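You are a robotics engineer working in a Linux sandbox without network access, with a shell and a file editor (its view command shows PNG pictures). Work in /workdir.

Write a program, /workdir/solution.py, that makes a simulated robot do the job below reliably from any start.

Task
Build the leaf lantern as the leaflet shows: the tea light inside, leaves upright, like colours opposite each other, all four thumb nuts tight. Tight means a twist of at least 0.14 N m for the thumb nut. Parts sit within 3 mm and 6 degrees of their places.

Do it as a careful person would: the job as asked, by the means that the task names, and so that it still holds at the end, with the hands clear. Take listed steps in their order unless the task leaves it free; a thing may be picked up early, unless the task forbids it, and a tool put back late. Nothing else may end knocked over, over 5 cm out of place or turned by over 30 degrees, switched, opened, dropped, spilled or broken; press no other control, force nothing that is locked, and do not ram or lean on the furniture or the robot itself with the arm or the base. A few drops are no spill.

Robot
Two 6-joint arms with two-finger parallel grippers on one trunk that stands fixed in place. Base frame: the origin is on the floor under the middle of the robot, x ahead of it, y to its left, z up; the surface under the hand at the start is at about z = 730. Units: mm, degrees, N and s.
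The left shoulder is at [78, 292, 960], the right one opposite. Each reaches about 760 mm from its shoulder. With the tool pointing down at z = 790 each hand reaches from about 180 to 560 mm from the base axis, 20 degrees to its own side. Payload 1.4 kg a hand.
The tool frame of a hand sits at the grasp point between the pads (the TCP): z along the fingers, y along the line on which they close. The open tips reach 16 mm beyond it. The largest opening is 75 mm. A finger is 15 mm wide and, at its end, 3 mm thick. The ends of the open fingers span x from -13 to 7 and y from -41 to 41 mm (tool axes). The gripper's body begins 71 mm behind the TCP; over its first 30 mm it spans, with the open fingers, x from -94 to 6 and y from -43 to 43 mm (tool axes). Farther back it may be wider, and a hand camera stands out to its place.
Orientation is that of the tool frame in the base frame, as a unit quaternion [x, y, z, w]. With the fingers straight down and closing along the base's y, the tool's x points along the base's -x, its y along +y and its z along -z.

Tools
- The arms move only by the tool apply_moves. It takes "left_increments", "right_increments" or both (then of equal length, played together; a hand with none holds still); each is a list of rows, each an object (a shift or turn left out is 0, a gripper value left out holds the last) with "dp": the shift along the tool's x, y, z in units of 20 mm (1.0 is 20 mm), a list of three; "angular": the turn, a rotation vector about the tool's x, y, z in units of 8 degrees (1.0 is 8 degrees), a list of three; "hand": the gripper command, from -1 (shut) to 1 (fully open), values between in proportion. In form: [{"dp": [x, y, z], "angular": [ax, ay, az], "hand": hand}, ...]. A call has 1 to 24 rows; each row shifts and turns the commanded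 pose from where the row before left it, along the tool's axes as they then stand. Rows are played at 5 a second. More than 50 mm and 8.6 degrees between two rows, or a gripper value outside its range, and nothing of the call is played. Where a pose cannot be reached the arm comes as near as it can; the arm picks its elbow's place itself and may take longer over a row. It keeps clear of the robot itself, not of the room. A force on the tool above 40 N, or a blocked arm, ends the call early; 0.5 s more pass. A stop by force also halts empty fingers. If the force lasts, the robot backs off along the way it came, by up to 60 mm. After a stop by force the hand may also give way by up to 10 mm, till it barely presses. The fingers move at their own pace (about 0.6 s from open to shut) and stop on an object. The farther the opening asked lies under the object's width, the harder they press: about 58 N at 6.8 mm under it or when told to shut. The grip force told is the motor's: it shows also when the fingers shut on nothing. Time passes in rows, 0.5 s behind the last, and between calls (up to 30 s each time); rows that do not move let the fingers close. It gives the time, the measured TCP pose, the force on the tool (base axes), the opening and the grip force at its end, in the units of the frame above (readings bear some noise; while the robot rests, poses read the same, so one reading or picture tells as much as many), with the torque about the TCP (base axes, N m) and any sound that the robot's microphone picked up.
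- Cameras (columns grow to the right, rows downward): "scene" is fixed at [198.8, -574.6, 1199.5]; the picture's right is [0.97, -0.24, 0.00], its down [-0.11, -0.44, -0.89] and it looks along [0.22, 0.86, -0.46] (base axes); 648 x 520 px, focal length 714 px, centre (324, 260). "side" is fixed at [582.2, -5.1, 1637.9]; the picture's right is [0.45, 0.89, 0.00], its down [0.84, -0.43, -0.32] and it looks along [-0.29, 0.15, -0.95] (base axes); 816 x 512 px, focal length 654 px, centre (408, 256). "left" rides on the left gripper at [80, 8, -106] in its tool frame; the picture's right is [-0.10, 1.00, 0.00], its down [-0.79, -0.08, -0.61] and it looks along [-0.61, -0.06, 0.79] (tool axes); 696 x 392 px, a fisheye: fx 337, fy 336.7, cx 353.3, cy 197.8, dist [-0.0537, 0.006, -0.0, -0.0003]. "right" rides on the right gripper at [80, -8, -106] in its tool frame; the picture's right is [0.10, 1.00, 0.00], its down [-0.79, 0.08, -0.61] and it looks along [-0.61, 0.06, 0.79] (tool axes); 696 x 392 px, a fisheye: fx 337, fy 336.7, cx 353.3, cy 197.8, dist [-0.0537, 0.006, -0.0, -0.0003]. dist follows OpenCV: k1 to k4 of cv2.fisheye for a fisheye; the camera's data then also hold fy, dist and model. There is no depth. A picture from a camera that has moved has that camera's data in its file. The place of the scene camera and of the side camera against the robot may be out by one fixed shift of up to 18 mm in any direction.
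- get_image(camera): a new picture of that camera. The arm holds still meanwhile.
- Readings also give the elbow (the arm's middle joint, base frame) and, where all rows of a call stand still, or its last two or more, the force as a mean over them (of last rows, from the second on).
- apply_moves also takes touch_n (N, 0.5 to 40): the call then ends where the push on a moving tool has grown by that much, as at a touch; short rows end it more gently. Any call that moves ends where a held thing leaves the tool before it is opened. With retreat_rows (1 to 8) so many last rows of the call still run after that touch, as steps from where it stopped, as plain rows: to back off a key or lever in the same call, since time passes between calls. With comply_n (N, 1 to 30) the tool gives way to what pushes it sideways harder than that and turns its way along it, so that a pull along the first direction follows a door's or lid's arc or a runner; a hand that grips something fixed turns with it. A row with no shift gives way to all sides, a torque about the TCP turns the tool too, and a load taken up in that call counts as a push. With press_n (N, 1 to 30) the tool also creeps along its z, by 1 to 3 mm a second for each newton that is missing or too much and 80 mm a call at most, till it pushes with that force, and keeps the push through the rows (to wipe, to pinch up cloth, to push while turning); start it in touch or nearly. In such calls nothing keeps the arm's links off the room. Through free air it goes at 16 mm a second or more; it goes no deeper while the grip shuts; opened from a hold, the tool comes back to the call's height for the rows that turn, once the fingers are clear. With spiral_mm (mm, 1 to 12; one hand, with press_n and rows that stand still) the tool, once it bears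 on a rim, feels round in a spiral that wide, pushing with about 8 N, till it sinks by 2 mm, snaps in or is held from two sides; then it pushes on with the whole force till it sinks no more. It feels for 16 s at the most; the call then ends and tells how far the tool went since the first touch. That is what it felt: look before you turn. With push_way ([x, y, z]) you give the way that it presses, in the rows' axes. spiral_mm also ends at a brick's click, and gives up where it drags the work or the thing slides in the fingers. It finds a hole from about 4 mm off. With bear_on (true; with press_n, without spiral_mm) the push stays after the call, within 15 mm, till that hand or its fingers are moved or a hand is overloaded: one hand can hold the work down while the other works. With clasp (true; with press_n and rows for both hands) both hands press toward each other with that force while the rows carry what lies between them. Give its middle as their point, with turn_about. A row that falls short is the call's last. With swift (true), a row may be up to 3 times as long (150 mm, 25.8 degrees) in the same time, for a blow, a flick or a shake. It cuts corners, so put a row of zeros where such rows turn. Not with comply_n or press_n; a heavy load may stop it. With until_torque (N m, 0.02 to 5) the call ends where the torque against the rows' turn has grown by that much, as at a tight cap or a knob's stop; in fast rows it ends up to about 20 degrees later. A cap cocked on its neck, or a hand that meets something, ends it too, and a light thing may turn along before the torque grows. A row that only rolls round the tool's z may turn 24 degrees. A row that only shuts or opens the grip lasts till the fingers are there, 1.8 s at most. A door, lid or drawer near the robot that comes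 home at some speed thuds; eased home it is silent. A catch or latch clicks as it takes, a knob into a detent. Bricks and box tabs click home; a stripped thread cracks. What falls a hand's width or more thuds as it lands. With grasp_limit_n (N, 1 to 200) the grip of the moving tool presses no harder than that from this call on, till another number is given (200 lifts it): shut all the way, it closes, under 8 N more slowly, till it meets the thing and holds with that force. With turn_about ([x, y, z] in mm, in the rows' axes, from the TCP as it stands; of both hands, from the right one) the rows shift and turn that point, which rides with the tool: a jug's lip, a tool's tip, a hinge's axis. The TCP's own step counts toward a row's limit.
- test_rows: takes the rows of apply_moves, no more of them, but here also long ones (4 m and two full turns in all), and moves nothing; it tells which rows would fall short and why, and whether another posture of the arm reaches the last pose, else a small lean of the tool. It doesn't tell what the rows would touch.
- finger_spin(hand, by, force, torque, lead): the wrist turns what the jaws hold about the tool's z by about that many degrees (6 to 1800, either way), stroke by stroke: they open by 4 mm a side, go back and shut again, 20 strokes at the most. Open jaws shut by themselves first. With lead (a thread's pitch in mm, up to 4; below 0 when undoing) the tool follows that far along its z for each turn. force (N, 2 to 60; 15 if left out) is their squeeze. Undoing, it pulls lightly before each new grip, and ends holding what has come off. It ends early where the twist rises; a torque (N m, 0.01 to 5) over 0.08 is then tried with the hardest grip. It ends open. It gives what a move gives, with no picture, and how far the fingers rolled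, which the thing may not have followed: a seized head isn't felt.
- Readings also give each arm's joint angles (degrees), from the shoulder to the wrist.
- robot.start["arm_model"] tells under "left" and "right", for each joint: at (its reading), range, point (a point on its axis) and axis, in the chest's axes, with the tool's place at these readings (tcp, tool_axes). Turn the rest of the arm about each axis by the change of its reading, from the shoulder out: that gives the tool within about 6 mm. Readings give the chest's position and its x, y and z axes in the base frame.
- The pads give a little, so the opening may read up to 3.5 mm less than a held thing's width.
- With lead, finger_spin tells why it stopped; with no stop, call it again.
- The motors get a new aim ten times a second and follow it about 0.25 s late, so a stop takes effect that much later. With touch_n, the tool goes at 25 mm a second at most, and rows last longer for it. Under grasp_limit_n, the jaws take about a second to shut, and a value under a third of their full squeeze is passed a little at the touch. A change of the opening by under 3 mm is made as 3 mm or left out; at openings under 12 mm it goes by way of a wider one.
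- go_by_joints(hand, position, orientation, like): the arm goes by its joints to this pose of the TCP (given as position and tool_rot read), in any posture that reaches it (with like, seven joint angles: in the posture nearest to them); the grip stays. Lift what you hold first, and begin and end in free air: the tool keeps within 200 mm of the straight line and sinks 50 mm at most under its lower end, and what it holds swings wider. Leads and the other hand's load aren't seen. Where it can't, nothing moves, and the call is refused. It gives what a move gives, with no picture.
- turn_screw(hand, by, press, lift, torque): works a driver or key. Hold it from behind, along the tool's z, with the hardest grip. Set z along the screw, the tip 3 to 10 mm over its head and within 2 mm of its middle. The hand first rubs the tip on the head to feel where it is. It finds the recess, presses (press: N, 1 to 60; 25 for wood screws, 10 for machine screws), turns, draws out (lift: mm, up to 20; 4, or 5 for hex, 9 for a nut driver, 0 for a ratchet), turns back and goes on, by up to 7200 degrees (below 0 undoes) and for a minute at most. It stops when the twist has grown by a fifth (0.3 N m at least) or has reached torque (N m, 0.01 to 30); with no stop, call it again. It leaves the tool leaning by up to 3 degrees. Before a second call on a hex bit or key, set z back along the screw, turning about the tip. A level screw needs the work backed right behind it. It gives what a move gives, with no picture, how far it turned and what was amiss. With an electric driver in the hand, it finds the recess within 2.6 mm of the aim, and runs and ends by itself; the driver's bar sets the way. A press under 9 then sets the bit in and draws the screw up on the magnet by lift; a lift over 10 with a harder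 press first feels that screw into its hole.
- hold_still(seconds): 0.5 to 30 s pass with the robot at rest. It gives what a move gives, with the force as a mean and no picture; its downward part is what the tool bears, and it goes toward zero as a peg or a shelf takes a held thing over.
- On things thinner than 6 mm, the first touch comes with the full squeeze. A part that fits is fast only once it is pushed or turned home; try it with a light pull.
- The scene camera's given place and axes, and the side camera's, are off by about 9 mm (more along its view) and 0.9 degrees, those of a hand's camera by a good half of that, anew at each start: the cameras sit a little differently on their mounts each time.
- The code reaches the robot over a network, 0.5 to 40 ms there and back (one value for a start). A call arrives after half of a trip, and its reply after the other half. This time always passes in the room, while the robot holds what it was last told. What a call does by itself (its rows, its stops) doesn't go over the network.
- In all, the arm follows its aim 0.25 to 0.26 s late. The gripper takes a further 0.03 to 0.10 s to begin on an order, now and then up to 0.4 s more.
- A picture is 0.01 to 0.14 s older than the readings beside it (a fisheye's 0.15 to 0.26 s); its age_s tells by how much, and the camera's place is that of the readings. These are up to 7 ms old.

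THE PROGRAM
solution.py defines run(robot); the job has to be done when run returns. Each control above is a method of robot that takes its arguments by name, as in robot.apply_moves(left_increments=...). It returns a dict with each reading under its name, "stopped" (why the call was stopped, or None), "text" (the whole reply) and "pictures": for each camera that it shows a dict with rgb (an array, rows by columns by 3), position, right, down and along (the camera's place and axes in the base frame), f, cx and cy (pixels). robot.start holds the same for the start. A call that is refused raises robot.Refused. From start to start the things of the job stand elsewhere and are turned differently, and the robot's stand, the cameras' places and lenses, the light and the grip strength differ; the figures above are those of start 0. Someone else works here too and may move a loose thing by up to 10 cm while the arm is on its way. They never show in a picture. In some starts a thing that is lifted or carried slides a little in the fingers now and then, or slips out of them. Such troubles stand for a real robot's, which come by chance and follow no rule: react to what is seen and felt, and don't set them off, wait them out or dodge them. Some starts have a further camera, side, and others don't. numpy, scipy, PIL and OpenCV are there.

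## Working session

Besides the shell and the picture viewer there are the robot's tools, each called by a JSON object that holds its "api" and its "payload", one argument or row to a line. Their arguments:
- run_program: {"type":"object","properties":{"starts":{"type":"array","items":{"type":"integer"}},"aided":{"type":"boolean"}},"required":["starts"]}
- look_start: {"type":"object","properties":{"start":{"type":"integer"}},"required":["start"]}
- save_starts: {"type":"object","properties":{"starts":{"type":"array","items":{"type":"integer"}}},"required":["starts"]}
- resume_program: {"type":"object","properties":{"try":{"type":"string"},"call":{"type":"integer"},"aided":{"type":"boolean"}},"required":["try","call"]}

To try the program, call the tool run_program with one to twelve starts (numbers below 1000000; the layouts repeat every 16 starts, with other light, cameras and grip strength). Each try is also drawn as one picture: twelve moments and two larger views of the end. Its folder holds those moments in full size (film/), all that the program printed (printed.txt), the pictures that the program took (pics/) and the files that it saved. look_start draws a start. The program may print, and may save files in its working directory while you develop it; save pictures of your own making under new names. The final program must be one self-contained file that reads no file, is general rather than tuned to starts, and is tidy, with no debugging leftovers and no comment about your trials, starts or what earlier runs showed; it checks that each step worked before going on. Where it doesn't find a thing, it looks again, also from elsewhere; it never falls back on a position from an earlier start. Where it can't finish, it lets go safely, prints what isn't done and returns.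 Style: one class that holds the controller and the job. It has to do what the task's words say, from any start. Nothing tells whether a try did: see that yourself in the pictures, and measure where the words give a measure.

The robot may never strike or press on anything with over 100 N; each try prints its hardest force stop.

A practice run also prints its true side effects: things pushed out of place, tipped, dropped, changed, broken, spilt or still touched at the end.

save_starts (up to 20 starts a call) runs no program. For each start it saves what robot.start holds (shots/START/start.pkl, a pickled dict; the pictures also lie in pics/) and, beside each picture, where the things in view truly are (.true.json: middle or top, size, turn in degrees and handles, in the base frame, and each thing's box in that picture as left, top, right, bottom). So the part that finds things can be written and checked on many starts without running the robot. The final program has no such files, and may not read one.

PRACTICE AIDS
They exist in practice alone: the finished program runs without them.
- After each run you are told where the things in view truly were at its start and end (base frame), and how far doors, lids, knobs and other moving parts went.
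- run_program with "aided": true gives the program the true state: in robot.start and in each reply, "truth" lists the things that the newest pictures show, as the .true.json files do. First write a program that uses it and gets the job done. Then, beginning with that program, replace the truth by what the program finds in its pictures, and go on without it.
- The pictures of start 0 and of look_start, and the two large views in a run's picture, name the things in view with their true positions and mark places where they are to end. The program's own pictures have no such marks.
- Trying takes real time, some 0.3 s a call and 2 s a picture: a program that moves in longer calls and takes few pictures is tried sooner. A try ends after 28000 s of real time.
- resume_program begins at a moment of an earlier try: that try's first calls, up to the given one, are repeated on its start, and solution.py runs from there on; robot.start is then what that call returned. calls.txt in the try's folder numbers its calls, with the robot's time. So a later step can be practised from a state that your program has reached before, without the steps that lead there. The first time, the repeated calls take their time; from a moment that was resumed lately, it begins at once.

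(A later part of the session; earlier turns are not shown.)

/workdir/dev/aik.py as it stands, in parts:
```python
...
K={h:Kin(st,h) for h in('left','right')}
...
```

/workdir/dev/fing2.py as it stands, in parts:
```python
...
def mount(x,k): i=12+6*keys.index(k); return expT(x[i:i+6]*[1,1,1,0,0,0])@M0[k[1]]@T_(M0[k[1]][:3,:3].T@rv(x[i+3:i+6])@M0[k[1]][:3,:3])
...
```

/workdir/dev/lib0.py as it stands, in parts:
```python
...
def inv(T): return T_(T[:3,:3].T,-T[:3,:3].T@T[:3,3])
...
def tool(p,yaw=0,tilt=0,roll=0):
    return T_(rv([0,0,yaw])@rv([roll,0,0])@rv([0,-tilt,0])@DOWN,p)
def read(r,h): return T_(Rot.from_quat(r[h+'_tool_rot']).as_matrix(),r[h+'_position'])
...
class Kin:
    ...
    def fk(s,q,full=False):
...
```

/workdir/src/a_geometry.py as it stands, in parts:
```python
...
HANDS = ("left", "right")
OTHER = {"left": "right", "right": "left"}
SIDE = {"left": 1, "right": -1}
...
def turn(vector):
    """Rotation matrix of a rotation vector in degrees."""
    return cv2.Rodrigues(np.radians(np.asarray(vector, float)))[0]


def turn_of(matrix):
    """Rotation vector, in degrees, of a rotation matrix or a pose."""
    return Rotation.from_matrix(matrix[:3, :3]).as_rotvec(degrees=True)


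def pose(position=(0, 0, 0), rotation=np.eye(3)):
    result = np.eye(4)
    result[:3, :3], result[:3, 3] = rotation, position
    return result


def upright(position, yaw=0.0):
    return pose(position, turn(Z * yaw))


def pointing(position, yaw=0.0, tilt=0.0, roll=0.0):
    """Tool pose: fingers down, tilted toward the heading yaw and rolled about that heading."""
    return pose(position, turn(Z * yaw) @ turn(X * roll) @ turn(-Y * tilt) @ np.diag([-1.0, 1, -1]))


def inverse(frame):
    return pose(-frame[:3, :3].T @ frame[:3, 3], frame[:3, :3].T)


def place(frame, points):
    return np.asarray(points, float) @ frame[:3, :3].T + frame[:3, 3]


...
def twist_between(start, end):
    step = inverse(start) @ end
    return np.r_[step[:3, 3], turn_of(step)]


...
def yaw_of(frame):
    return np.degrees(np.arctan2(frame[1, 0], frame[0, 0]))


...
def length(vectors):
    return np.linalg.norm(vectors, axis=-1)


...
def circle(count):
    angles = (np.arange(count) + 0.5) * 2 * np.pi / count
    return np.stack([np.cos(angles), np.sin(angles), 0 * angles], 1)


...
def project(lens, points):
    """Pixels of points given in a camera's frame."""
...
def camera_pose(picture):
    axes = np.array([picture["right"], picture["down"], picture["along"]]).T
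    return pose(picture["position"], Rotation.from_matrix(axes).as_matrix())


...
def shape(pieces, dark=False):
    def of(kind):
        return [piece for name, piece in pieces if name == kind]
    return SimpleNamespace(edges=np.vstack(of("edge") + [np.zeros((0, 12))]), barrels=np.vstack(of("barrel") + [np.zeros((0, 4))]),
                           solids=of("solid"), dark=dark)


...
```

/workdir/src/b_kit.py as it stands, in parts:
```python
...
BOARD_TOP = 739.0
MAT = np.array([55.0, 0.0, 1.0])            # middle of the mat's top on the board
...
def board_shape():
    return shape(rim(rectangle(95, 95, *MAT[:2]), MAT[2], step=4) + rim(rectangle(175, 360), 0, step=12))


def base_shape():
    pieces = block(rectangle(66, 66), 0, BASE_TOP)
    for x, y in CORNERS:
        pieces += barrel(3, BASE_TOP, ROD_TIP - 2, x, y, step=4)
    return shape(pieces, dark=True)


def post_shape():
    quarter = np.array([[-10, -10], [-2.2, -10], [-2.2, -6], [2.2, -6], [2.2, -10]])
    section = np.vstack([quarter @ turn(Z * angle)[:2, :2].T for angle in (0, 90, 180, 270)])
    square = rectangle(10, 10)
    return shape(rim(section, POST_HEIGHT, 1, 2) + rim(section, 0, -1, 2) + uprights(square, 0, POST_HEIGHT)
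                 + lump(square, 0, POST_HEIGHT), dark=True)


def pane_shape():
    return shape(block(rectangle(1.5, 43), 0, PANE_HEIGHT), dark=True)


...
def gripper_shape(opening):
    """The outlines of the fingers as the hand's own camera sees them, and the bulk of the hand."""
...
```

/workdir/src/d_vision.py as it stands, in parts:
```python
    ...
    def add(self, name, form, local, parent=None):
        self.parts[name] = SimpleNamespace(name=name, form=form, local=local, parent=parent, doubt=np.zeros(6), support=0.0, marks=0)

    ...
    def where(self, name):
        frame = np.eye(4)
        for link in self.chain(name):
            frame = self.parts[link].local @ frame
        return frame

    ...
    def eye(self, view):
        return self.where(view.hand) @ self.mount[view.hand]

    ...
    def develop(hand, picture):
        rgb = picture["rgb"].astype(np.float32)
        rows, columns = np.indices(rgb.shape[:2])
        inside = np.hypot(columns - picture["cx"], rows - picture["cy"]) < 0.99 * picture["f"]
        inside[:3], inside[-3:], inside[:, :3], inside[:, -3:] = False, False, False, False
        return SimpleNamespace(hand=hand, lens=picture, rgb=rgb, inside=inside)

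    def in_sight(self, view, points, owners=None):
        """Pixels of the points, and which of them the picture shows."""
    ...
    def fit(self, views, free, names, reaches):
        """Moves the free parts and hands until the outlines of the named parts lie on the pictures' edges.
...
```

```bash
cd /workdir/src; cat > e_find.py <<'EOF'

    # ------------------------------------------------------------------------ finding things

    def plan_view(self, view, frame, half_x, half_y, cell):
        """The picture laid onto the level plane of the frame, and where that plane can be seen."""
        xs, ys = np.arange(-half_x, half_x + cell / 2, cell), np.arange(-half_y, half_y + cell / 2, cell)
        grid = np.stack(np.broadcast_arrays(xs[:, None], ys, 0.0), -1)
        pixels = project(view.lens, place(inverse(self.eye(view)) @ frame, grid)).astype(np.float32)
        clear = view.inside.astype(np.uint8)
        for hand in HANDS:
            for body in self.parts[hand].form.solids:
                points = place(inverse(self.eye(view)) @ self.where(hand), body.points)
                points = (points[:, None, None] + np.linspace(0, 1, 5)[:, None] * (points[:, None] - points[:, None, None])).reshape(-1, 3)
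                points = points[points[:, 2] > 0.3 * length(points)]
                if len(points) > 2:
                    cv2.fillConvexPoly(clear, cv2.convexHull(project(view.lens, points).astype(np.int32)), 0)
        seen = cv2.remap(cv2.erode(clear, np.ones((7, 7))), pixels, None, cv2.INTER_NEAREST) > 0
        return SimpleNamespace(rgb=cv2.remap(view.rgb, pixels, None, cv2.INTER_LINEAR), seen=seen, grid=grid, cell=cell, frame=frame)

    @staticmethod
    def materials(plan):
        """Where a plan view shows wood, the green mat, black, white or brass, judged against the wood."""
        red, green, blue = np.moveaxis(2.2 * np.log(plan.rgb + 4), -1, 0)
        tones = np.stack([green, green - red, blue - green], -1)
        warm = plan.seen & (tones[..., 1] < -0.2) & (plan.rgb[..., 0] > 100)
        if warm.sum() < 50:
            warm = np.ones_like(warm)
        level, greener, bluer = np.moveaxis(tones - np.median(tones[warm], 0), -1, 0)
        kinds = {"wood": (level > -0.8) & (np.abs(greener) < 0.25) & (np.abs(bluer) < 0.5),
                 "mat": (level < -0.7) & (greener > 0.22) & (bluer < 0.45),
                 "black": (level < -1.3) & (greener > 0.15) & (bluer >= 0.45),
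                 "white": (level > -0.6) & (greener > 0.2) & (bluer > 0.45),
                 "brass": (bluer < -0.35) & (greener < 0.3)}
        return {kind: (found & plan.seen).astype(np.float32) for kind, found in kinds.items()}

    @staticmethod
    def best_square(plan, layers, yaws):
        """The place and yaw at which square bands (map, from, to) are best filled, and how well."""
        reach = int(1.42 * max(outer for _, _, outer in layers) / plan.cell)
        offsets = np.stack(np.meshgrid(*[np.arange(-reach, reach + 1) * plan.cell] * 2, indexing="ij"), -1)
        best = (-1.0, None)
        for yaw in yaws:
            distance = np.abs(offsets @ turn(Z * yaw)[:2, :2]).max(-1)
            score = 1.0
            for layer, inner, outer in layers:
                band = ((distance >= inner) & (distance < outer)).astype(np.float32)
                filled, seen = (cv2.filter2D(image, -1, band / band.sum(), borderType=cv2.BORDER_CONSTANT)
                                for image in (layer, plan.seen.astype(np.float32)))
                score = score * np.maximum(filled, 0) / (seen + 0.15) * 1.15
            cell = np.unravel_index(score.argmax(), score.shape)
            if score[cell] > best[0]:
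                best = (score[cell], plan.frame @ upright(plan.grid[cell], yaw))
        return best

    def spot_mat(self, view):
        """Score and pose of the board, as far as the view's own camera pose is right."""
        plan = self.plan_view(view, upright([450, 0, BOARD_TOP]), 300, 450, 4)
        kinds = self.materials(plan)
        score, middle = self.best_square(plan, [(kinds["mat"] + kinds["black"], 0, 70), (kinds["mat"], 70, 93), (kinds["wood"], 100, 120)],
                                         range(-20, 21, 4))
        return score, middle @ pose(-MAT * [1, 1, 0])
EOF
cat > /workdir/dev/off.py <<'EOF'
"""offline harness: builds the class from src and replays logs"""
import sys,pickle,glob,time,os
import numpy as np,cv2
np.set_printoptions(suppress=True,linewidth=200,precision=2)
def load(files,head=''):
    g={}
    src=''
    for f in files:
        src+=head if f=='HEAD' else open('/workdir/src/'+f).read()
    open('/tmp/built.py','w').write(src)
    exec(compile(src,'/tmp/built.py','exec'),g); return g
def draw(G,s,view,found=None,names=None,k=2,gam=.7):
    im=cv2.resize((255*(view.rgb[:,:,::-1]/255)**gam).astype(np.uint8),None,fx=k,fy=k,interpolation=cv2.INTER_CUBIC)
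    def dot(u,c,r=10): cv2.circle(im,tuple(int(a) for a in ((u+.5)*k-.5)*16),r,c,-1,cv2.LINE_AA,4)
    for n in names or []:
        F=s.where(n); P=G['place'](F,G['outline'](s.parts[n].form,G['place'](G['inverse'](F),s.eye(view)[:3,3]))[0])
        px,sh=s.in_sight(view,P,np.array([n]*len(P)))
        for u in px[sh]: dot(u,(0,0,255))
    for m in found or []:
        if m.view is view:
            for u in m.pixels[m.weight>0]: dot(u,(0,255,0),7)
    return im
def grid(ims,n=2):
    ims=list(ims)
    while len(ims)%n: ims.append(ims[0]*0)
    return np.vstack([np.hstack(ims[i:i+n]) for i in range(0,len(ims),n)])
EOF
cat > /workdir/dev/t2.py <<'EOF'
from off import *
G=load(['a_geometry.py','b_kit.py','HEAD','d_vision.py','e_find.py'],'\nclass B:\n    pass\n'); globals().update({k:v for k,v in G.items() if k[0]!='_'})
out={}
for run in sys.argv[1:]:
  D=pickle.load(open(f'../runs/{run}/log.pkl','rb')); L=D['log']
  P=[t['centre'] for t in D['start']['truth'] if t['name']=='grooved post']; bx=P[0][0]+50; by=min(p[1] for p in P)-150
  s=B(); s.parts={}; s.mount={}
  def rd(r,h): return pose(r[h+'_position'],Rotation.from_quat(r[h+'_tool_rot']).as_matrix())
  for h in HANDS: s.add(h,gripper_shape(75),pose([0,0,2000]))
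  s.add('board',board_shape(),upright([bx,by,739])); s.add('base',base_shape(),pose(MAT),'board')
  for k in range(4):
    s.add(f'post{k}',post_shape(),pose([-50,150+55*k,0]),'board')
    s.add(f'pane{k}',pane_shape(),pose([-5+45*k,-235,0],turn([0,-2,0])),'board')
  for h in HANDS:
    F=[l for l in L if l['cam']==h and l['tag']=='fingers']; V=[l for l in L if l['cam']==h and l['tag']=='base']
    s.parts[OTHER[h]].local=pose([0,0,2000])
    s.mount[h]=inverse(rd(F[0]['r'],h))@camera_pose(F[0]['pic'])
    print('M var',np.std([twist_between(s.mount[h],inverse(rd(l['r'],h))@camera_pose(l['pic'])) for l in V],0))
    s.parts[h].local=pose([0,0,2000])
    # fingers
    pic=dict(V[0]['pic']); pic['rgb']=np.max([l['pic']['rgb'] for l in V[:3]],0)
    for l,p in ((V[0],pic),(F[0],F[0]['pic']),(F[2],F[2]['pic'])):
        s.add('fingers',shape([('edge',gripper_shape(l['r'][h+'_grip_width']).edges)],dark=True),np.eye(4),h)
        s.parts[h].form=shape([])
        v=s.develop(h,p); fo=s.fit([v],{'fingers':np.array([3.5]*3+[.35]*3)},['fingers'],(25,16,8,4,2))
        f=s.parts['fingers']; print(h,twist_between(np.eye(4),f.local),f.doubt,round(f.support,2),round(f.marks))
        if p is pic: M=inverse(f.local)@s.mount[h]
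    s.mount[h]=M; del s.parts['fingers']; s.parts[h].form=gripper_shape(75)
    E=None; rec=[]
    for l in [l for l in L if l['cam']==h and l['tag'] in('base','rep','fingers')][4:]:
        R=rd(l['r'],h); v=s.develop(h,l['pic']); t0=time.time()
        if E is None:
            s.parts[h].local=R; sc,Bd=s.spot_mat(v); print('mat',sc,Bd[:3,3],yaw_of(Bd),bx,by)
            s.parts[h].local=s.where('board')@inverse(Bd)@R
            s.fit([v],{h:np.array([15]*3+[4]*3)},['board'],(20,14,8))
            s.fit([v],{h:np.array([15]*3+[4]*3)},['board','base']+[f'post{k}' for k in range(4)],(8,5,3))
        else: s.parts[h].local=R@E
        fo=s.fit([v],{h:np.array([5]*3+[1.5]*3)},['board','base'],(10,6,3,2))
        e=inverse(R)@s.where(h)
        ok=s.parts['base'].support>.5
        if ok: E=e; rec.append(dict(R=R,T=s.where(h),q=np.array(l['r'][h+'_joint angles'])[[0,1,3,4,5,6]],tag=l['tag'],cmd=l['cmd'][h],doubt=s.parts[h].doubt))
        print(h,l['tag'],twist_between(np.eye(4),e),s.parts[h].doubt,[round(float(s.parts[n].support),2) for n in('board','base')],round(time.time()-t0,2))
    out[run,h]=rec
    cv2.imwrite(f'../v/{h}.png',draw(G,s,v,fo,[n for n in s.parts if n!=OTHER[h]]))
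pickle.dump(out,open('arm.pkl','wb'))
EOF
cd /workdir/dev; python t2.py 004_start3
```

```text
M var [0.68 0.3  0.35 0.07 0.05 0.05]
left [0. 0. 0. 0. 0. 0.] [3.5  3.5  3.5  0.35 0.35 0.35] 0.0 0
left [0. 0. 0. 0. 0. 0.] [3.5  3.5  3.5  0.35 0.35 0.35] 0.0 0
left [-0.34 -0.63  1.42  0.15 -0.02 -0.15] [0.31 0.06 0.68 0.1  0.18 0.14] 0.97 119
mat 0.6343467 [411.13  14.16 739.  ] 4.0 400.0 22.0
left fingers [ 1.26  2.4  -1.11 -0.29 -0.12  5.74] [0.29 0.26 0.33 0.07 0.09 0.06] [0.88, 0.83] 0.26
left base [-3.81  2.75  0.03  0.21  0.08  5.59] [0.33 0.49 0.39 0.1  0.08 0.06] [0.99, 0.67] 0.04
left base [ 1.13  3.3  -1.67 -0.44 -0.44  5.59] [0.32 0.28 0.28 0.06 0.08 0.06] [0.94, 0.87] 0.04
left base [-1.09  2.41 -1.04 -0.19  0.04  5.57] [0.33 0.2  0.33 0.06 0.11 0.06] [0.82, 0.86] 0.05
left base [ 1.02  1.16 -1.52 -0.22  0.    5.91] [0.49 0.35 0.45 0.09 0.12 0.06] [0.9, 0.81] 0.04
left base [-3.74  2.92  0.03 -0.12  0.11  5.55] [0.31 0.31 0.38 0.07 0.08 0.07] [0.91, 0.79] 0.04
left base [ 1.02  1.72 -1.11 -0.24 -0.59  5.6 ] [0.25 0.22 0.24 0.05 0.06 0.06] [0.97, 0.88] 0.04
left base [ 3.12  4.22 -1.26 -0.28 -0.6   5.76] [0.38 0.2  0.3  0.06 0.11 0.06] [0.95, 0.86] 0.04
left base [ 0.87  2.85  0.46 -0.67 -0.06  5.9 ] [0.45 0.34 0.31 0.09 0.11 0.06] [0.94, 0.75] 0.03
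left base [ 0.26  3.41 -0.3  -0.55  0.18  5.9 ] [0.46 0.28 0.39 0.07 0.11 0.06] [0.98, 0.8] 0.04
left base [-3.57  4.2  -0.66 -0.17  0.03  5.47] [0.38 0.39 0.42 0.08 0.08 0.07] [0.94, 0.67] 0.04
left rep [-3.69  4.31 -0.62 -0.1   0.07  5.47] [0.46 0.39 0.41 0.08 0.1  0.07] [0.88, 0.69] 0.04
left rep [-4.88  4.19 -0.3  -0.04  0.02  5.69] [0.39 0.39 0.42 0.07 0.09 0.07] [0.93, 0.67] 0.04
left rep [-4.81  3.93 -0.09  0.01  0.12  5.7 ] [0.38 0.41 0.42 0.08 0.09 0.08] [0.93, 0.67] 0.04
left rep [-3.42  4.93 -0.94 -0.15  0.02  5.48] [0.42 0.4  0.43 0.08 0.1  0.07] [0.93, 0.69] 0.04
left rep [-3.17  4.42 -0.77 -0.08  0.05  5.44] [0.41 0.38 0.43 0.07 0.09 0.07] [0.93, 0.69] 0.04
left base [ 0.76  2.22 -0.54 -0.64  0.21  6.06] [0.31 0.23 0.26 0.06 0.09 0.05] [0.96, 0.73] 0.04
left base [ 2.89  4.02 -0.8  -0.44 -0.53  5.81] [0.39 0.22 0.26 0.06 0.11 0.06] [0.95, 0.92] 0.04
left base [ 3.35  3.39  0.01 -0.6  -0.52  5.94] [0.34 0.22 0.27 0.06 0.1  0.06] [0.93, 0.84] 0.04
left base [-0.89  1.48  1.14 -0.58  0.06  5.87] [0.42 0.24 0.36 0.06 0.12 0.07] [0.89, 0.87] 0.04
left base [ 0.15  2.65 -0.08 -0.5  -0.28  5.66] [0.27 0.26 0.3  0.06 0.09 0.06] [0.9, 0.88] 0.04
left base [-4.17  4.54  0.67  0.18  0.09  5.34] [0.31 0.34 0.38 0.11 0.1  0.07] [0.93, 0.94] 0.03
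left base [-2.5   3.01  0.41 -0.33  0.25  5.82] [0.3  0.24 0.51 0.09 0.09 0.06] [0.86, 0.84] 0.04
left base [ 3.18  2.59 -2.48 -0.17 -0.52  5.65] [0.39 0.24 0.29 0.06 0.09 0.06] [0.94, 0.86] 0.04
left base [-0.77  1.45  0.   -0.39  0.17  5.78] [0.25 0.17 0.21 0.06 0.09 0.06] [0.95, 0.85] 0.04
left base [-0.3   3.08 -0.32 -0.49 -0.03  5.62] [0.28 0.25 0.43 0.06 0.09 0.05] [0.87, 0.81] 0.04
left rep [ 0.15  3.5  -0.37 -0.48 -0.11  5.57] [0.28 0.26 0.43 0.06 0.09 0.05] [0.87, 0.78] 0.05
left rep [ 0.39  2.19 -0.36 -0.47 -0.13  5.84] [0.28 0.25 0.43 0.06 0.09 0.05] [0.88, 0.81] 0.04
left rep [ 0.07  3.39 -0.61 -0.43 -0.12  5.59] [0.28 0.26 0.44 0.06 0.09 0.05] [0.87, 0.8] 0.05
left rep [ 0.42  1.97 -0.58 -0.39 -0.03  5.92] [0.29 0.25 0.43 0.06 0.09 0.05] [0.88, 0.8] 0.05
left rep [-0.3   3.35 -0.83 -0.32 -0.    5.68] [0.28 0.25 0.44 0.06 0.09 0.05] [0.88, 0.8] 0.05
M var [0.47 0.25 0.3  0.05 0.06 0.04]
right [0. 0. 0. 0. 0. 0.] [3.5  3.5  3.5  0.35 0.35 0.35] 0.0 0
right [0. 0. 0. 0. 0. 0.] [3.5  3.5  3.5  0.35 0.35 0.35] 0.0 0
right [ 0.56 -0.76 -2.72  0.05  0.03  0.22] [0.27 0.06 0.59 0.09 0.17 0.14] 0.95 132
mat 0.589698 [395.  18. 739.] 0.0 400.0 22.0
right fingers [ 0.65  4.34  2.09 -0.64 -1.31  0.89] [0.28 0.25 0.31 0.07 0.08 0.05] [0.9, 0.85] 0.25
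right base [-2.08  4.33  3.98  0.83 -1.22  0.79] [0.39 0.33 0.48 0.08 0.11 0.06] [0.87, 0.85] 0.04
right base [-4.41  4.84  4.39  1.12 -0.99  1.05] [0.24 0.23 0.32 0.06 0.1  0.06] [0.94, 0.91] 0.04
right base [-2.54  3.24  2.64  1.27 -0.39  0.42] [0.33 0.31 0.35 0.07 0.08 0.06] [0.93, 0.85] 0.04
right base [ 2.34  4.07  4.89 -0.43 -0.94  0.97] [0.31 0.32 0.37 0.07 0.09 0.07] [0.9, 0.89] 0.04
right base [ 2.8   1.63  4.12 -1.39 -0.74  0.87] [0.41 0.34 0.51 0.08 0.1  0.07] [0.94, 0.88] 0.04
right base [-1.22  3.59  4.24  0.2  -1.5   0.76] [0.37 0.29 0.41 0.06 0.11 0.06] [0.97, 0.86] 0.04
right base [ 0.34  2.91  2.11 -0.88 -1.31  0.9 ] [0.36 0.3  0.3  0.06 0.08 0.05] [0.96, 0.89] 0.04
right base [ 1.    6.51 11.    0.36 -2.38  1.07] [0.61 0.66 0.76 0.14 0.15 0.1 ] [0.54, 0.47] 0.05
right base [-1.93  2.68  0.29  0.61 -1.31  0.3 ] [0.46 0.5  0.58 0.08 0.1  0.07] [0.93, 0.83] 0.05
right base [-1.82  3.96  3.07  0.85 -1.17  0.53] [0.26 0.2  0.3  0.06 0.09 0.05] [0.87, 0.83] 0.05
right rep [-2.61  4.69  2.71  0.84 -1.21  0.37] [0.26 0.2  0.29 0.06 0.09 0.05] [0.9, 0.83] 0.04
right rep [-1.46  2.99  3.04  0.88 -1.18  0.66] [0.26 0.19 0.31 0.06 0.09 0.05] [0.89, 0.82] 0.05
right rep [-2.18  4.76  3.58  0.9  -1.24  0.35] [0.25 0.2  0.27 0.06 0.08 0.05] [0.9, 0.83] 0.05
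right rep [-1.64  3.11  2.61  0.86 -1.23  0.55] [0.27 0.21 0.3  0.06 0.09 0.05] [0.88, 0.82] 0.05
right rep [-2.5   4.91  2.99  0.94 -1.23  0.3 ] [0.27 0.2  0.3  0.06 0.09 0.05] [0.89, 0.83] 0.05
right base [-2.82  1.09  3.92  0.08 -1.87  0.8 ] [0.36 0.24 0.25 0.05 0.08 0.06] [0.93, 0.83] 0.04
right base [-2.07  1.64  0.32  0.43 -1.57  0.49] [0.49 0.47 0.51 0.08 0.1  0.06] [0.92, 0.73] 0.05
right base [-0.72  1.76  3.28  0.92 -0.99  0.64] [0.27 0.21 0.27 0.06 0.08 0.05] [0.96, 0.82] 0.04
right base [ 2.48  2.06  7.95  0.04 -1.97  0.48] [0.42 0.45 0.56 0.09 0.1  0.07] [0.74, 0.54] 0.05
right base [ 2.22  0.58  4.63 -1.22 -0.73  0.56] [0.35 0.29 0.42 0.07 0.11 0.06] [0.86, 0.9] 0.04
right base [ 1.72  1.58  5.58 -1.55 -0.68  0.7 ] [0.35 0.23 0.42 0.08 0.09 0.07] [0.96, 0.88] 0.04
right base [ 0.06  4.26  7.97 -0.45 -0.73  1.25] [0.52 0.32 0.38 0.08 0.15 0.06] [0.54, 0.63] 0.04
right base [-1.13  3.01  3.27  0.69 -1.31  0.49] [0.25 0.17 0.24 0.05 0.08 0.05] [0.96, 0.89] 0.04
right base [-2.94  2.61  3.97  0.99 -0.24  0.14] [0.43 0.22 0.3  0.06 0.1  0.07] [0.92, 0.79] 0.04
right base [ 2.66  4.55  3.86 -0.47 -0.9   0.87] [0.28 0.26 0.29 0.06 0.08 0.05] [0.94, 0.74] 0.04
right rep [ 3.48  5.79  3.41 -0.51 -0.88  0.77] [0.27 0.29 0.29 0.06 0.08 0.05] [0.95, 0.72] 0.04
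right rep [ 1.58  4.78  3.94 -0.48 -1.    1.03] [0.27 0.28 0.29 0.06 0.08 0.05] [0.95, 0.74] 0.04
right rep [ 1.56  4.67  4.41 -0.32 -0.85  1.1 ] [0.26 0.28 0.28 0.06 0.08 0.05] [0.93, 0.76] 0.04
right rep [ 2.91  5.33  3.28 -0.48 -1.05  0.96] [0.27 0.28 0.29 0.06 0.08 0.05] [0.95, 0.76] 0.04
right rep [ 3.28  5.94  3.18 -0.54 -1.04  0.76] [0.27 0.28 0.3  0.06 0.08 0.05] [0.94, 0.72] 0.04
```

```bash
cd /workdir/dev; cat > t3.py <<'EOF'
from off import *
G=load(['a_geometry.py']); globals().update({k:v for k,v in G.items() if k[0]!='_'})
def rd(r,h): return pose(r[h+'_position'],Rotation.from_quat(r[h+'_tool_rot']).as_matrix())
D=pickle.load(open(f'../runs/004_start3/log.pkl','rb')); L=D['log']
for l in L[:22]:
    h=l['cam']; M=inverse(rd(l['r'],h))@camera_pose(l['pic'])
    print(l['tag'],l['r']['clock'],l['r'][h+'_position'],l['pic']['position'],M[:3,3],turn_of(M),l['pic']['age_s'], l['cmd'][h][:3,3])
st=D['start']
for h in HANDS: M=inverse(rd(st,h))@camera_pose(st['pictures'][h]); print(M[:3,3],turn_of(M))
EOF
python t3.py
```

```text
fingers 9.1 [360.7, 101.9, 930.3] [ 249.   110.2 1003.2] [  80.63    7.91 -106.29] [-28.51 -31.33  91.82] 0.2 [360. 102. 930.]
fingers 10.1 [361.1, 102.2, 930.0] [ 248.9  109.6 1002.4] [  80.61    7.76 -106.43] [-28.47 -31.29  91.77] 0.178 [360. 102. 930.]
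fingers 11.2 [361.2, 101.5, 930.2] [ 249.1  109.1 1002.5] [  80.55    7.96 -106.3 ] [-28.43 -31.34  91.82] 0.181 [360. 102. 930.]
fingers 12.1 [361.3, 101.5, 930.1] [ 249.1  109.2 1002.5] [  80.61    8.06 -106.43] [-28.43 -31.34  91.81] 0.192 [360. 102. 930.]
fingers 13.3 [361.6, 102.0, 930.2] [ 249.9  109.7 1002.7] [  80.09    8.26 -106.35] [-28.42 -31.33  91.82] 0.194 [360. 102. 930.]
base 16.6 [472.2, 171.6, 968.6] [ 452.9  282.9 1039.2] [  80.05    6.87 -106.25] [-28.44 -31.35  91.8 ] 0.183 [471.09 172.21 968.2 ]
base 21.1 [358.0, 125.5, 958.3] [ 289.3   82.9 1064.5] [  80.43    8.57 -106.16] [-28.55 -31.44  91.85] 0.212 [358.07 125.02 958.54]
base 24.3 [429.1, 121.9, 923.7] [ 347.7  172.2 1016.6] [  80.2     7.39 -106.3 ] [-28.44 -31.3   91.87] 0.19 [429.23 122.11 922.3 ]
base 26.0 [396.5, 150.7, 962.0] [ 284.9  202.3 1014.8] [  80.87    7.81 -106.32] [-28.47 -31.39  91.92] 0.205 [395.57 150.25 962.2 ]
base 28.8 [367.7, 187.0, 931.1] [ 358.1  298.3 1002.5] [  79.73    6.86 -105.71] [-28.38 -31.34  91.73] 0.192 [367.43 187.59 931.2 ]
base 33.1 [362.2, 143.5, 912.2] [ 308.9  109.9 1029.5] [  80.29    8.49 -105.88] [-28.6  -31.39  91.76] 0.186 [362.21 143.72 913.29]
base 35.0 [378.6, 31.2, 937.3] [ 317.   -47.7 1025.1] [  80.15    8.58 -105.98] [-28.56 -31.42  91.84] 0.202 [378.9   32.29 937.15]
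base 38.2 [367.5, -45.2, 939.8] [249.9 -18.9 998.3] [  80.9     7.53 -106.5 ] [-28.57 -31.42  91.86] 0.18 [367.26 -45.05 940.75]
base 40.3 [275.7, 11.8, 951.4] [ 194.2  102.6 1006.3] [  80.54    6.98 -106.61] [-28.51 -31.36  91.85] 0.197 [274.07  11.59 951.99]
base 43.0 [384.0, 237.9, 945.4] [ 392.8  351.1 1014.5] [  79.76    6.83 -106.1 ] [-28.35 -31.28  91.79] 0.184 [383.01 237.95 945.32]
rep 45.1 [384.2, 239.1, 944.7] [ 393.2  353.  1012.8] [  79.98    6.88 -106.05] [-28.37 -31.41  91.87] 0.21 [383.01 237.95 945.32]
rep 47.1 [383.3, 238.4, 945.4] [ 392.6  351.9 1013.9] [  79.95    7.11 -105.92] [-28.42 -31.4   91.78] 0.203 [383.01 237.95 945.32]
rep 49.2 [383.7, 237.6, 944.4] [ 393.   350.7 1013.6] [  79.6     6.8  -106.23] [-28.37 -31.28  91.87] 0.206 [383.01 237.95 945.32]
rep 51.2 [383.9, 236.5, 945.4] [ 393.9  350.  1013.9] [  79.77    7.24 -106.11] [-28.36 -31.31  91.82] 0.19 [383.01 237.95 945.32]
rep 53.3 [383.0, 237.2, 945.0] [ 392.4  350.7 1013.6] [  79.99    6.99 -105.97] [-28.37 -31.32  91.82] 0.183 [383.01 237.95 945.32]
base 56.2 [340.9, -53.6, 923.7] [229.1 -11.6 983.7] [  80.35    7.39 -106.55] [-28.52 -31.17  91.86] 0.204 [341.13 -53.71 922.74]
base 59.4 [436.0, -6.8, 958.4] [ 355.3  -79.4 1035.6] [  79.65    8.75 -106.41] [-28.48 -31.44  91.81] 0.192 [434.66  -7.05 957.19]
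[  80.59    8.06 -105.79] [-28.52 -31.32  91.75]
[  78.61   -7.9  -105.5 ] [-30.65 -27.65  81.22]
```

```bash
cd /workdir/dev; sed -i 's/    s.parts\[h\].local=pose(\[0,0,2000\])/    s.parts[h].local=pose([0,0,3000])/; s/(10,6,3,2))/(14,10,6,3,2))/; s/ok=s.parts\[.base.\].support>.5/ok=s.parts["base"].support>.62 and s.parts["board"].support>.75/' t2.py; python t2.py 004_start3 004_start6 004_start9 004_start14 | grep -v -E "base|rep|var|fingers"
cat > t4.py <<'EOF'
from off import *
from scipy.optimize import minimize
G=load(['a_geometry.py']); globals().update({k:v for k,v in G.items() if k[0]!='_'})
from aik import K
A=pickle.load(open('arm.pkl','rb'))
def feats(h,r):
    T,ax,pt=K[h].fk(r['q'],True); R=T[:3,:3]; p=T[:3,3]
    J=np.vstack([R.T@np.radians(np.cross(ax,p-pt)).T,R.T@ax.T])
    W=np.zeros((6,6)); W[:3,:3]=R.T; W[3:,3:]=R.T; W[:3,3:]=R.T@np.radians(np.cross(np.eye(3),p-[400,0,740])).T
    return J,W
S=[]
for (run,h),rec in A.items():
    F=[feats(h,r) for r in rec]; e=np.array([twist_between(r['R'],r['T']) for r in rec])
    S.append((F,e,np.array([r['q'] for r in rec]),np.array([r['doubt'] for r in rec]),run,h))
names=['j%d'%i for i in range(6)]+['g%d'%i for i in range(6)]+['b%d'%i for i in range(6)]+['tt','tr','wt','wr','ls','nt','nr']
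def cov(F,q,d,v):
    n=len(F); J=np.vstack([f[0] for f in F]); W=np.vstack([f[1] for f in F]); I=np.tile(np.eye(6),(n,1))
    k=np.exp(-.5*(((q[:,None]-q)/v[22])**2).sum(-1))
    C=(J*v[:6]**2)@J.T+np.kron(k,np.ones((6,6)))*((J*v[6:12]**2)@J.T)+np.kron(np.eye(n),np.ones((6,6)))*((J*v[12:18]**2)@J.T)
    C+=(I*np.repeat(v[18:20],3)**2)@I.T+(W*np.repeat(v[20:22],3)**2)@W.T+np.diag((d**2).ravel()*.5+np.tile(np.repeat(v[23:25],3)**2,n))
    return C
def nll(x):
    t=0
    for F,e,q,d,_,_ in S:
        C=cov(F,q,d,np.exp(x)); Lc=np.linalg.cholesky(C); z=np.linalg.solve(Lc,e.ravel()); t+=.5*z@z+np.log(np.diag(Lc)).sum()
    return t
x0=np.log(np.r_[[1.5]*6,[.2]*6,[.1]*6,3,1,3,.5,60,.2,.05])
r=minimize(nll,x0,method='L-BFGS-B',options=dict(maxiter=25)); v=np.exp(r.x); print(dict(zip(names,v.round(2).tolist())))
for F,e,q,d,run,h in S:
    C=cov(F,q,d,v); Ci=np.linalg.inv(C); a=Ci@e.ravel(); n=len(F)
    loo=np.array([np.linalg.solve(Ci[6*i:6*i+6,6*i:6*i+6],a[6*i:6*i+6]) for i in range(n)])
    J=np.vstack([f[0] for f in F]); W=np.vstack([f[1] for f in F]); I=np.tile(np.eye(6),(n,1))
    print(run,h,n,'loo',loo.std(0),'dq',v[:6]**2*(J.T@a),'tool',np.repeat(v[18:20],3)**2*(I.T@a),'w',np.repeat(v[20:22],3)**2*(W.T@a))
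EOF
time OMP_NUM_THREADS=1 python t4.py
```

```text
left [ 0.01 -0.59  0.88  0.15 -0.09 -0.1 ] [0.09 0.13 0.22 0.13 0.13 0.22] 1.0 142
left [ 0.   -0.56  0.91  0.12 -0.12 -0.09] [0.11 0.14 0.25 0.13 0.14 0.24] 0.94 142
left [-0.33 -0.62  1.4   0.15 -0.03 -0.13] [0.29 0.06 0.64 0.1  0.18 0.13] 0.98 126
mat 0.6347756 [411.13  14.16 739.  ] 4.0 400.0 22.0
right [ 0.98 -0.83 -3.31  0.07 -0.04  0.15] [0.09 0.14 0.21 0.13 0.13 0.23] 1.0 142
right [ 0.98 -0.84 -3.39  0.08 -0.07  0.15] [0.09 0.14 0.21 0.13 0.13 0.23] 0.99 142
right [ 0.55 -0.76 -2.7   0.05  0.03  0.24] [0.25 0.06 0.55 0.09 0.17 0.12] 0.96 142
mat 0.57915056 [395.  18. 739.] 0.0 400.0 22.0
left [ 3.95 -0.19 -2.61 -0.06  0.33  0.06] [0.09 0.14 0.21 0.13 0.13 0.22] 0.99 142
left [ 3.96 -0.21 -2.61 -0.05  0.33  0.04] [0.09 0.14 0.21 0.14 0.13 0.22] 0.97 142
left [ 4.46 -0.13 -3.74  0.04  0.22  0.13] [0.25 0.06 0.54 0.09 0.17 0.11] 0.97 142
mat 0.60240114 [351.13 -54.16 739.  ] -4.0 350.0 -28.0
right [ 2.27  1.14 -7.75  0.44 -0.13  0.01] [0.09 0.13 0.2  0.12 0.13 0.22] 1.0 142
right [ 2.33  1.18 -7.82  0.42 -0.1   0.04] [0.1  0.14 0.22 0.13 0.13 0.23] 0.97 142
right [ 2.55  1.23 -8.17  0.37 -0.06 -0.05] [0.34 0.07 0.76 0.09 0.18 0.16] 0.96 118
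mat 0.5868139 [339.13 -22.16 739.  ] -4.0 350.0 -28.0
left [ 1.64 -5.44  1.88  0.01  0.09  0.29] [0.1  0.14 0.23 0.14 0.13 0.24] 0.99 142
left [ 1.64 -5.42  1.84  0.02  0.06  0.32] [0.11 0.15 0.24 0.14 0.14 0.24] 0.94 142
left [ 2.01 -5.08  0.68  0.13 -0.08  0.34] [0.42 0.09 0.96 0.11 0.2  0.2 ] 0.93 114
mat 0.5263098 [415.13  49.84 739.  ] -4.0 400.0 72.0
right [ 2.52 -6.9  -2.77  0.39 -0.35 -0.02] [0.08 0.14 0.21 0.14 0.12 0.23] 1.0 142
right [ 2.27 -6.85 -2.39  0.31 -0.3  -0.  ] [0.09 0.15 0.22 0.14 0.13 0.24] 0.94 142
right [ 1.8  -6.87 -1.29  0.42 -0.14  0.07] [0.24 0.05 0.58 0.09 0.18 0.12] 0.97 142
mat 0.026019843 [407.13  89.84 739.  ] -4.0 400.0 72.0
left [ 5.46 -1.2  -3.27  0.38  0.22  0.12] [0.09 0.15 0.21 0.14 0.12 0.24] 1.0 142
left [ 5.53 -1.18 -3.39  0.39  0.21  0.14] [0.09 0.16 0.22 0.14 0.13 0.25] 0.98 142
left [ 5.15 -0.99 -2.89  0.53  0.25  0.37] [0.28 0.06 0.64 0.1  0.16 0.14] 0.96 124
mat 0.64608413 [355.  18. 739.] 0.0 350.0 22.0
right [-6.   -1.14  2.06  0.31 -0.24  0.03] [0.1  0.13 0.23 0.12 0.14 0.22] 1.0 142
right [-5.92 -1.14  1.86  0.26 -0.27  0.02] [0.11 0.14 0.24 0.12 0.15 0.23] 0.93 142
right [-5.95 -1.18  1.86  0.19 -0.19 -0.01] [0.31 0.07 0.62 0.1  0.19 0.12] 0.91 134
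mat 0.56538707 [367.  38. 739.] 0.0 350.0 22.0
{'j0': 0.21, 'j1': 0.47, 'j2': 0.36, 'j3': 1.83, 'j4': 1.26, 'j5': 2.42, 'g0': 0.02, 'g1': 0.03, 'g2': 0.06, 'g3': 0.13, 'g4': 0.13, 'g5': 0.09, 'b0': 0.11, 'b1': 0.0, 'b2': 0.0, 'b3': 0.0, 'b4': 0.01, 'b5': 0.0, 'tt': 0.8, 'tr': 0.18, 'wt': 5.37, 'wr': 0.46, 'ls': 31.48, 'nt': 0.2, 'nr': 0.04}
004_start3 left 31 loo [0.57 0.65 0.47 0.15 0.09 0.13] dq [ 0.03  0.16  0.38 -0.16 -0.21 -5.35] tool [-0.8   0.42 -1.7   0.01 -0.31  0.01] w [ 1.43 -1.79  0.3   0.37 -0.39 -0.11]
004_start3 right 31 loo [0.95 0.76 0.47 0.11 0.12 0.13] dq [-0.02  0.67  0.36 -1.9  -0.18  0.93] tool [-0.22  0.43 -0.61 -0.   -0.25 -0.01] w [-3.89 -3.1   5.16 -0.28 -0.62 -0.12]
004_start6 left 16 loo [0.31 0.92 0.36 0.1  0.08 0.11] dq [-0.04  0.51  0.29  2.76  1.18  3.61] tool [-0.62  0.57 -0.26  0.1   0.03 -0.04] w [13.29 -0.41  1.65  0.11 -0.75 -0.29]
004_start6 right 18 loo [0.55 0.52 0.34 0.08 0.11 0.11] dq [ 0.14  0.47  0.02 -1.01  1.66 -0.17] tool [-0.45  0.22 -0.86  0.01 -0.15 -0.01] w [-2.8   3.18  2.55 -0.14 -0.96  0.43]
004_start9 left 3 loo [0.12 1.28 0.33 0.29 0.06 0.13] dq [-0.02  0.5  -0.    2.75  1.79  1.89] tool [ 0.32  0.31 -0.39 -0.09  0.23 -0.02] w [11.21 -2.33  0.62  0.12 -0.44 -0.24]
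004_start9 right 17 loo [0.58 0.68 0.58 0.09 0.09 0.1 ] dq [ 0.03  0.38  0.05  2.14  1.49 -0.54] tool [-0.21  0.46 -0.44 -0.04 -0.07 -0.02] w [ 8.58  1.63  0.18 -0.37 -0.49  0.42]
004_start14 left 31 loo [0.63 0.6  0.43 0.1  0.12 0.12] dq [-0.13  0.25  0.43  0.06 -1.2  -0.61] tool [-0.8   0.05 -1.11 -0.16 -0.28  0.  ] w [ 5.08  3.47  1.12  0.31 -0.58  0.29]
004_start14 right 19 loo [0.37 0.8  0.44 0.06 0.1  0.14] dq [-0.21  0.34  0.32  1.37 -1.13  0.47] tool [-1.02  0.29  0.05  0.12 -0.01 -0.01] w [ 9.68 -6.2   0.09 -0.32 -0.52 -0.35]
real	0m3.378s
user	0m3.123s
sys	0m0.225s
```

```bash
cd /workdir/dev; python t2.py 004_start9 | grep -E "base|rep|fingers" | awk 'NR%3==0' | cut -c1-150; python -c "
import cv2,numpy as np
cv2.imwrite('../v/a.png',np.vstack([cv2.imread('../v/left.png'),cv2.imread('../v/right.png')]))"
```

```text
left base [ 3.07  1.45 -1.11 -3.23  1.88 -1.75] [0.61 0.32 0.58 0.09 0.17 0.09] [0.53, 0.38] 0.05
left base [ 8.57 15.09 -0.92 -3.78  1.65 -0.03] [0.68 0.56 0.47 0.1  0.14 0.14] [0.58, 0.56] 0.05
left base [ 8.39 13.39 -0.95 -0.62  3.77 -2.15] [0.53 0.36 0.72 0.08 0.17 0.1 ] [0.64, 0.42] 0.05
left rep [ 3.27 16.95  0.16 -2.93  1.58 -1.18] [0.65 0.5  0.62 0.12 0.15 0.1 ] [0.74, 0.42] 0.06
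left rep [ 2.72 18.1   3.13 -2.53  1.5  -1.2 ] [0.66 0.58 0.72 0.15 0.15 0.11] [0.58, 0.42] 0.06
left base [ 1.87 13.27 -1.79 -2.83  1.88 -1.21] [0.71 0.37 0.66 0.12 0.22 0.14] [0.22, 0.3] 0.06
left base [ 0.47  4.12  4.36 -2.79  1.88 -0.98] [0.4  0.31 0.35 0.07 0.07 0.06] [0.97, 0.84] 0.06
left base [ 7.02  5.92 13.18 -3.16 -1.29 -0.77] [0.67 0.47 0.47 0.12 0.24 0.12] [0.53, 0.31] 0.05
left rep [  7.88 -11.87  -5.21  -5.19   1.94  -1.75] [0.52 0.46 0.58 0.14 0.17 0.11] [0.38, 0.42] 0.05
left rep [ 4.28 -3.5  -8.9  -3.26  2.52 -1.7 ] [0.51 0.53 0.58 0.15 0.15 0.11] [0.25, 0.44] 0.05
right base [ 3.59 -6.74  3.51  2.    2.2  -1.38] [0.39 0.29 0.43 0.06 0.1  0.05] [0.99, 0.82] 0.06
right base [  4.06 -11.17   4.43   2.53   1.82  -1.8 ] [0.37 0.34 0.41 0.07 0.09 0.06] [0.96, 0.74] 0.06
right base [ 0.41 -9.91  5.7   2.9   0.54 -2.22] [0.33 0.26 0.36 0.06 0.09 0.05] [0.96, 0.81] 0.06
right base [ 0.33 -8.85  3.83  1.73  1.95 -1.08] [0.55 0.51 0.51 0.11 0.12 0.1 ] [0.69, 0.43] 0.06
right rep [ -2.28 -10.77   5.55   1.08   2.46  -0.41] [0.48 0.72 0.58 0.14 0.1  0.12] [0.6, 0.55] 0.06
right base [ 4.39 -6.84  6.06  3.06 -0.61 -2.83] [0.55 0.57 0.62 0.14 0.19 0.11] [0.53, 0.53] 0.05
right base [ 6.54 -5.16  0.86  0.58  3.07 -0.92] [0.48 0.51 0.57 0.1  0.09 0.06] [0.95, 0.75] 0.06
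right base [ 0.8  -9.34  4.49  2.74  1.15 -1.86] [0.48 0.41 0.43 0.07 0.1  0.07] [0.99, 0.73] 0.05
right base [-0.87 -8.98  4.76  2.84  0.7  -2.03] [0.32 0.29 0.33 0.07 0.08 0.06] [0.97, 0.81] 0.05
right rep [-0.51 -8.33  4.43  2.88  0.75 -1.9 ] [0.33 0.29 0.31 0.07 0.08 0.06] [0.96, 0.81] 0.05
```

View /workdir/v/a.png

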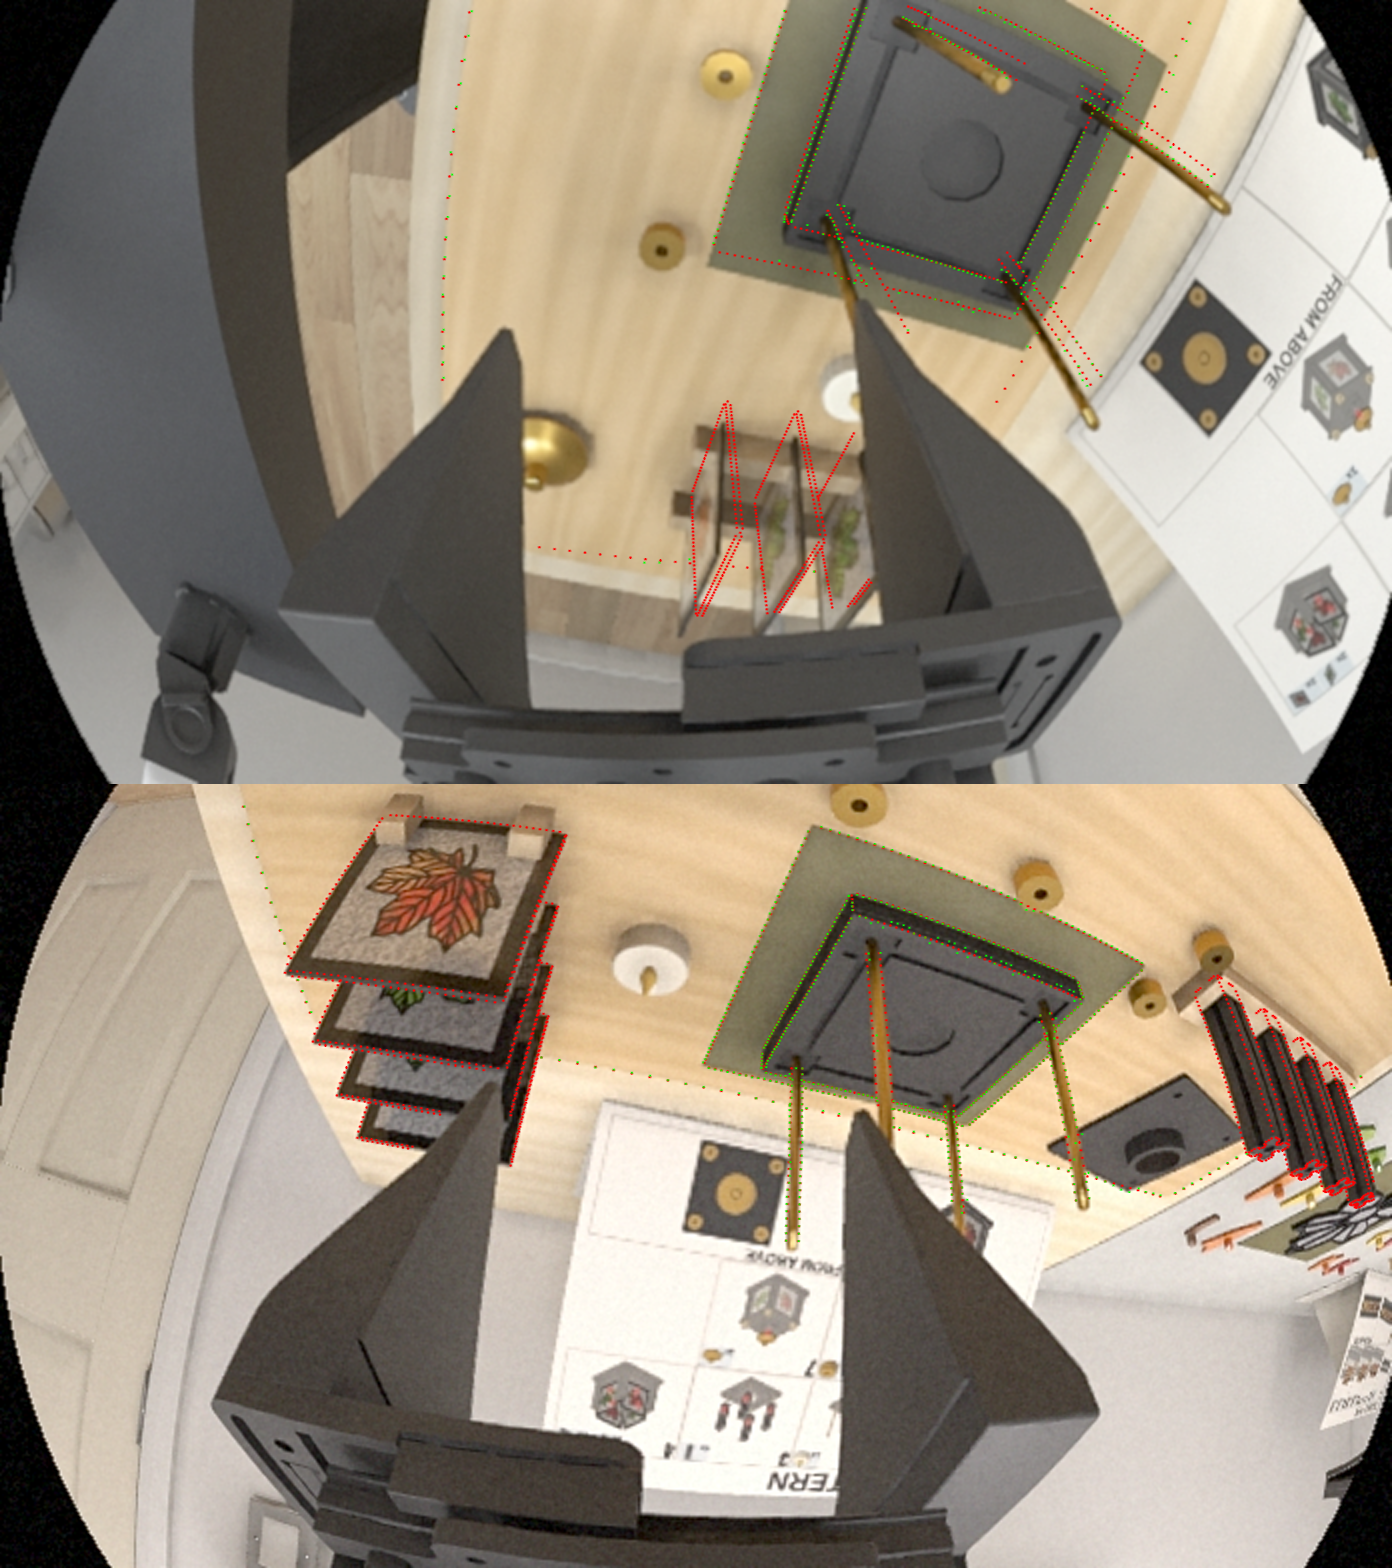

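```bash
cd /workdir/src
cat > b2_arm.py <<'EOF'


# ---------------------------------------------------------------------------- the arms

SHOULDER = np.array([60.1, 300.0, 959.9])
SHOULDER_OFFSET, UPPER_ARM, FOREARM, WRIST_LINK, ELBOW_BEND = 20.0, 264.0, 252.2, 74.0, 13.76
WRIST = np.array([-44.0, 0.0, -166.3])      # in the tool frame
JOINT_LOW, JOINT_HIGH = np.array([-140, -85, 5, -85, 8, -108]), np.array([140, 112, 170, 86, 172, 108])


def joints_of(hand, tool):
    """Joint angles for a tool pose in the robot's frame, and about how many mm it is from a limit."""
    wrist = place(tool, WRIST) - SHOULDER * [1, SIDE[hand], 1]
    heading = np.degrees(np.arctan2(wrist[1], wrist[0]))
    axes = turn(-Z * heading) @ tool[:3, :3]
    pitch = np.arctan2(-axes[2, 2], axes[0, 2])
    out = np.hypot(*wrist[:2]) - SHOULDER_OFFSET - WRIST_LINK * np.cos(pitch)
    up = wrist[2] + WRIST_LINK * np.sin(pitch)
    span = np.hypot(out, up)
    elbow = np.arccos(np.clip((span ** 2 - UPPER_ARM ** 2 - FOREARM ** 2) / (2 * UPPER_ARM * FOREARM), -1, 1))
    lift = np.arctan2(out, up) - np.arctan2(FOREARM * np.sin(elbow), UPPER_ARM + FOREARM * np.cos(elbow))
    back = -np.array([np.sin(pitch), 0, np.cos(pitch)]) @ axes
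    lift, elbow, pitch, swing, roll = np.degrees([lift, elbow, pitch, np.arcsin(axes[1, 2]), np.arctan2(-back[1], back[0])])
    elbow += ELBOW_BEND
    angles = np.array([heading, lift, elbow, pitch + 90 - lift - elbow, 90 - swing, roll])
    return angles, min(UPPER_ARM + FOREARM - span, 4 * np.minimum(angles - JOINT_LOW, JOINT_HIGH - angles).min())


def tool_of(hand, angles):
    """Tool pose in the robot's frame for these joint angles."""
    heading, lift, elbow, bend, swing, roll = angles
    slopes = np.radians([lift, lift + elbow - ELBOW_BEND, lift + elbow + bend])
    links = np.array([UPPER_ARM, FOREARM, WRIST_LINK])
    wrist = turn(Z * heading) @ [SHOULDER_OFFSET + links @ np.sin(slopes), 0, links @ np.cos(slopes)]
    axes = turn(Z * heading) @ turn(Y * (lift + elbow + bend)) @ turn(X * (swing - 90)) @ turn(Z * roll)
    return pose(SHOULDER * [1, SIDE[hand], 1] + wrist - axes @ WRIST, axes)
EOF
cat > ../dev/t5.py <<'EOF'
from off import *
G=load(['a_geometry.py','b_kit.py','b2_arm.py']); globals().update({k:v for k,v in G.items() if k[0]!='_'})
for h in HANDS:
  for _ in range(3):
    T=pointing(np.array([400,0,880])+np.random.uniform(-50,50,3),*np.random.uniform(-20,40,3)); q,s=joints_of(h,T); print(q,s,twist_between(T,tool_of(h,q)))
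EOF
cd ../dev; python t5.py
```

```text
[-36.35  70.44  13.76 101.07  90.17 -23.41] -60.29472046189653 [32.84 14.28 16.57 -0.    0.   -0.  ]
[-40.66  45.04  57.94  76.13  65.09 -58.78] 37.87879441544192 [ 0.  0. -0.  0. -0. -0.]
[-39.87  42.35  58.25  77.68  80.51 -74.06] 33.26802756104348 [-0.  0. -0.  0. -0. -0.]
[ 45.15  36.19  84.3   28.28 112.68  48.3 ] 94.69294069939053 [-0.  0.  0. -0. -0.  0.]
[38.76 55.17 41.26 85.21 84.85 35.09] 3.1505204472875334 [ 0. -0.  0.  0. -0. -0.]
[ 40.09  70.49  13.76 100.83  80.77  38.08] -59.31065751800213 [ 17.29 -15.72  10.52  -0.    -0.    -0.  ]
```

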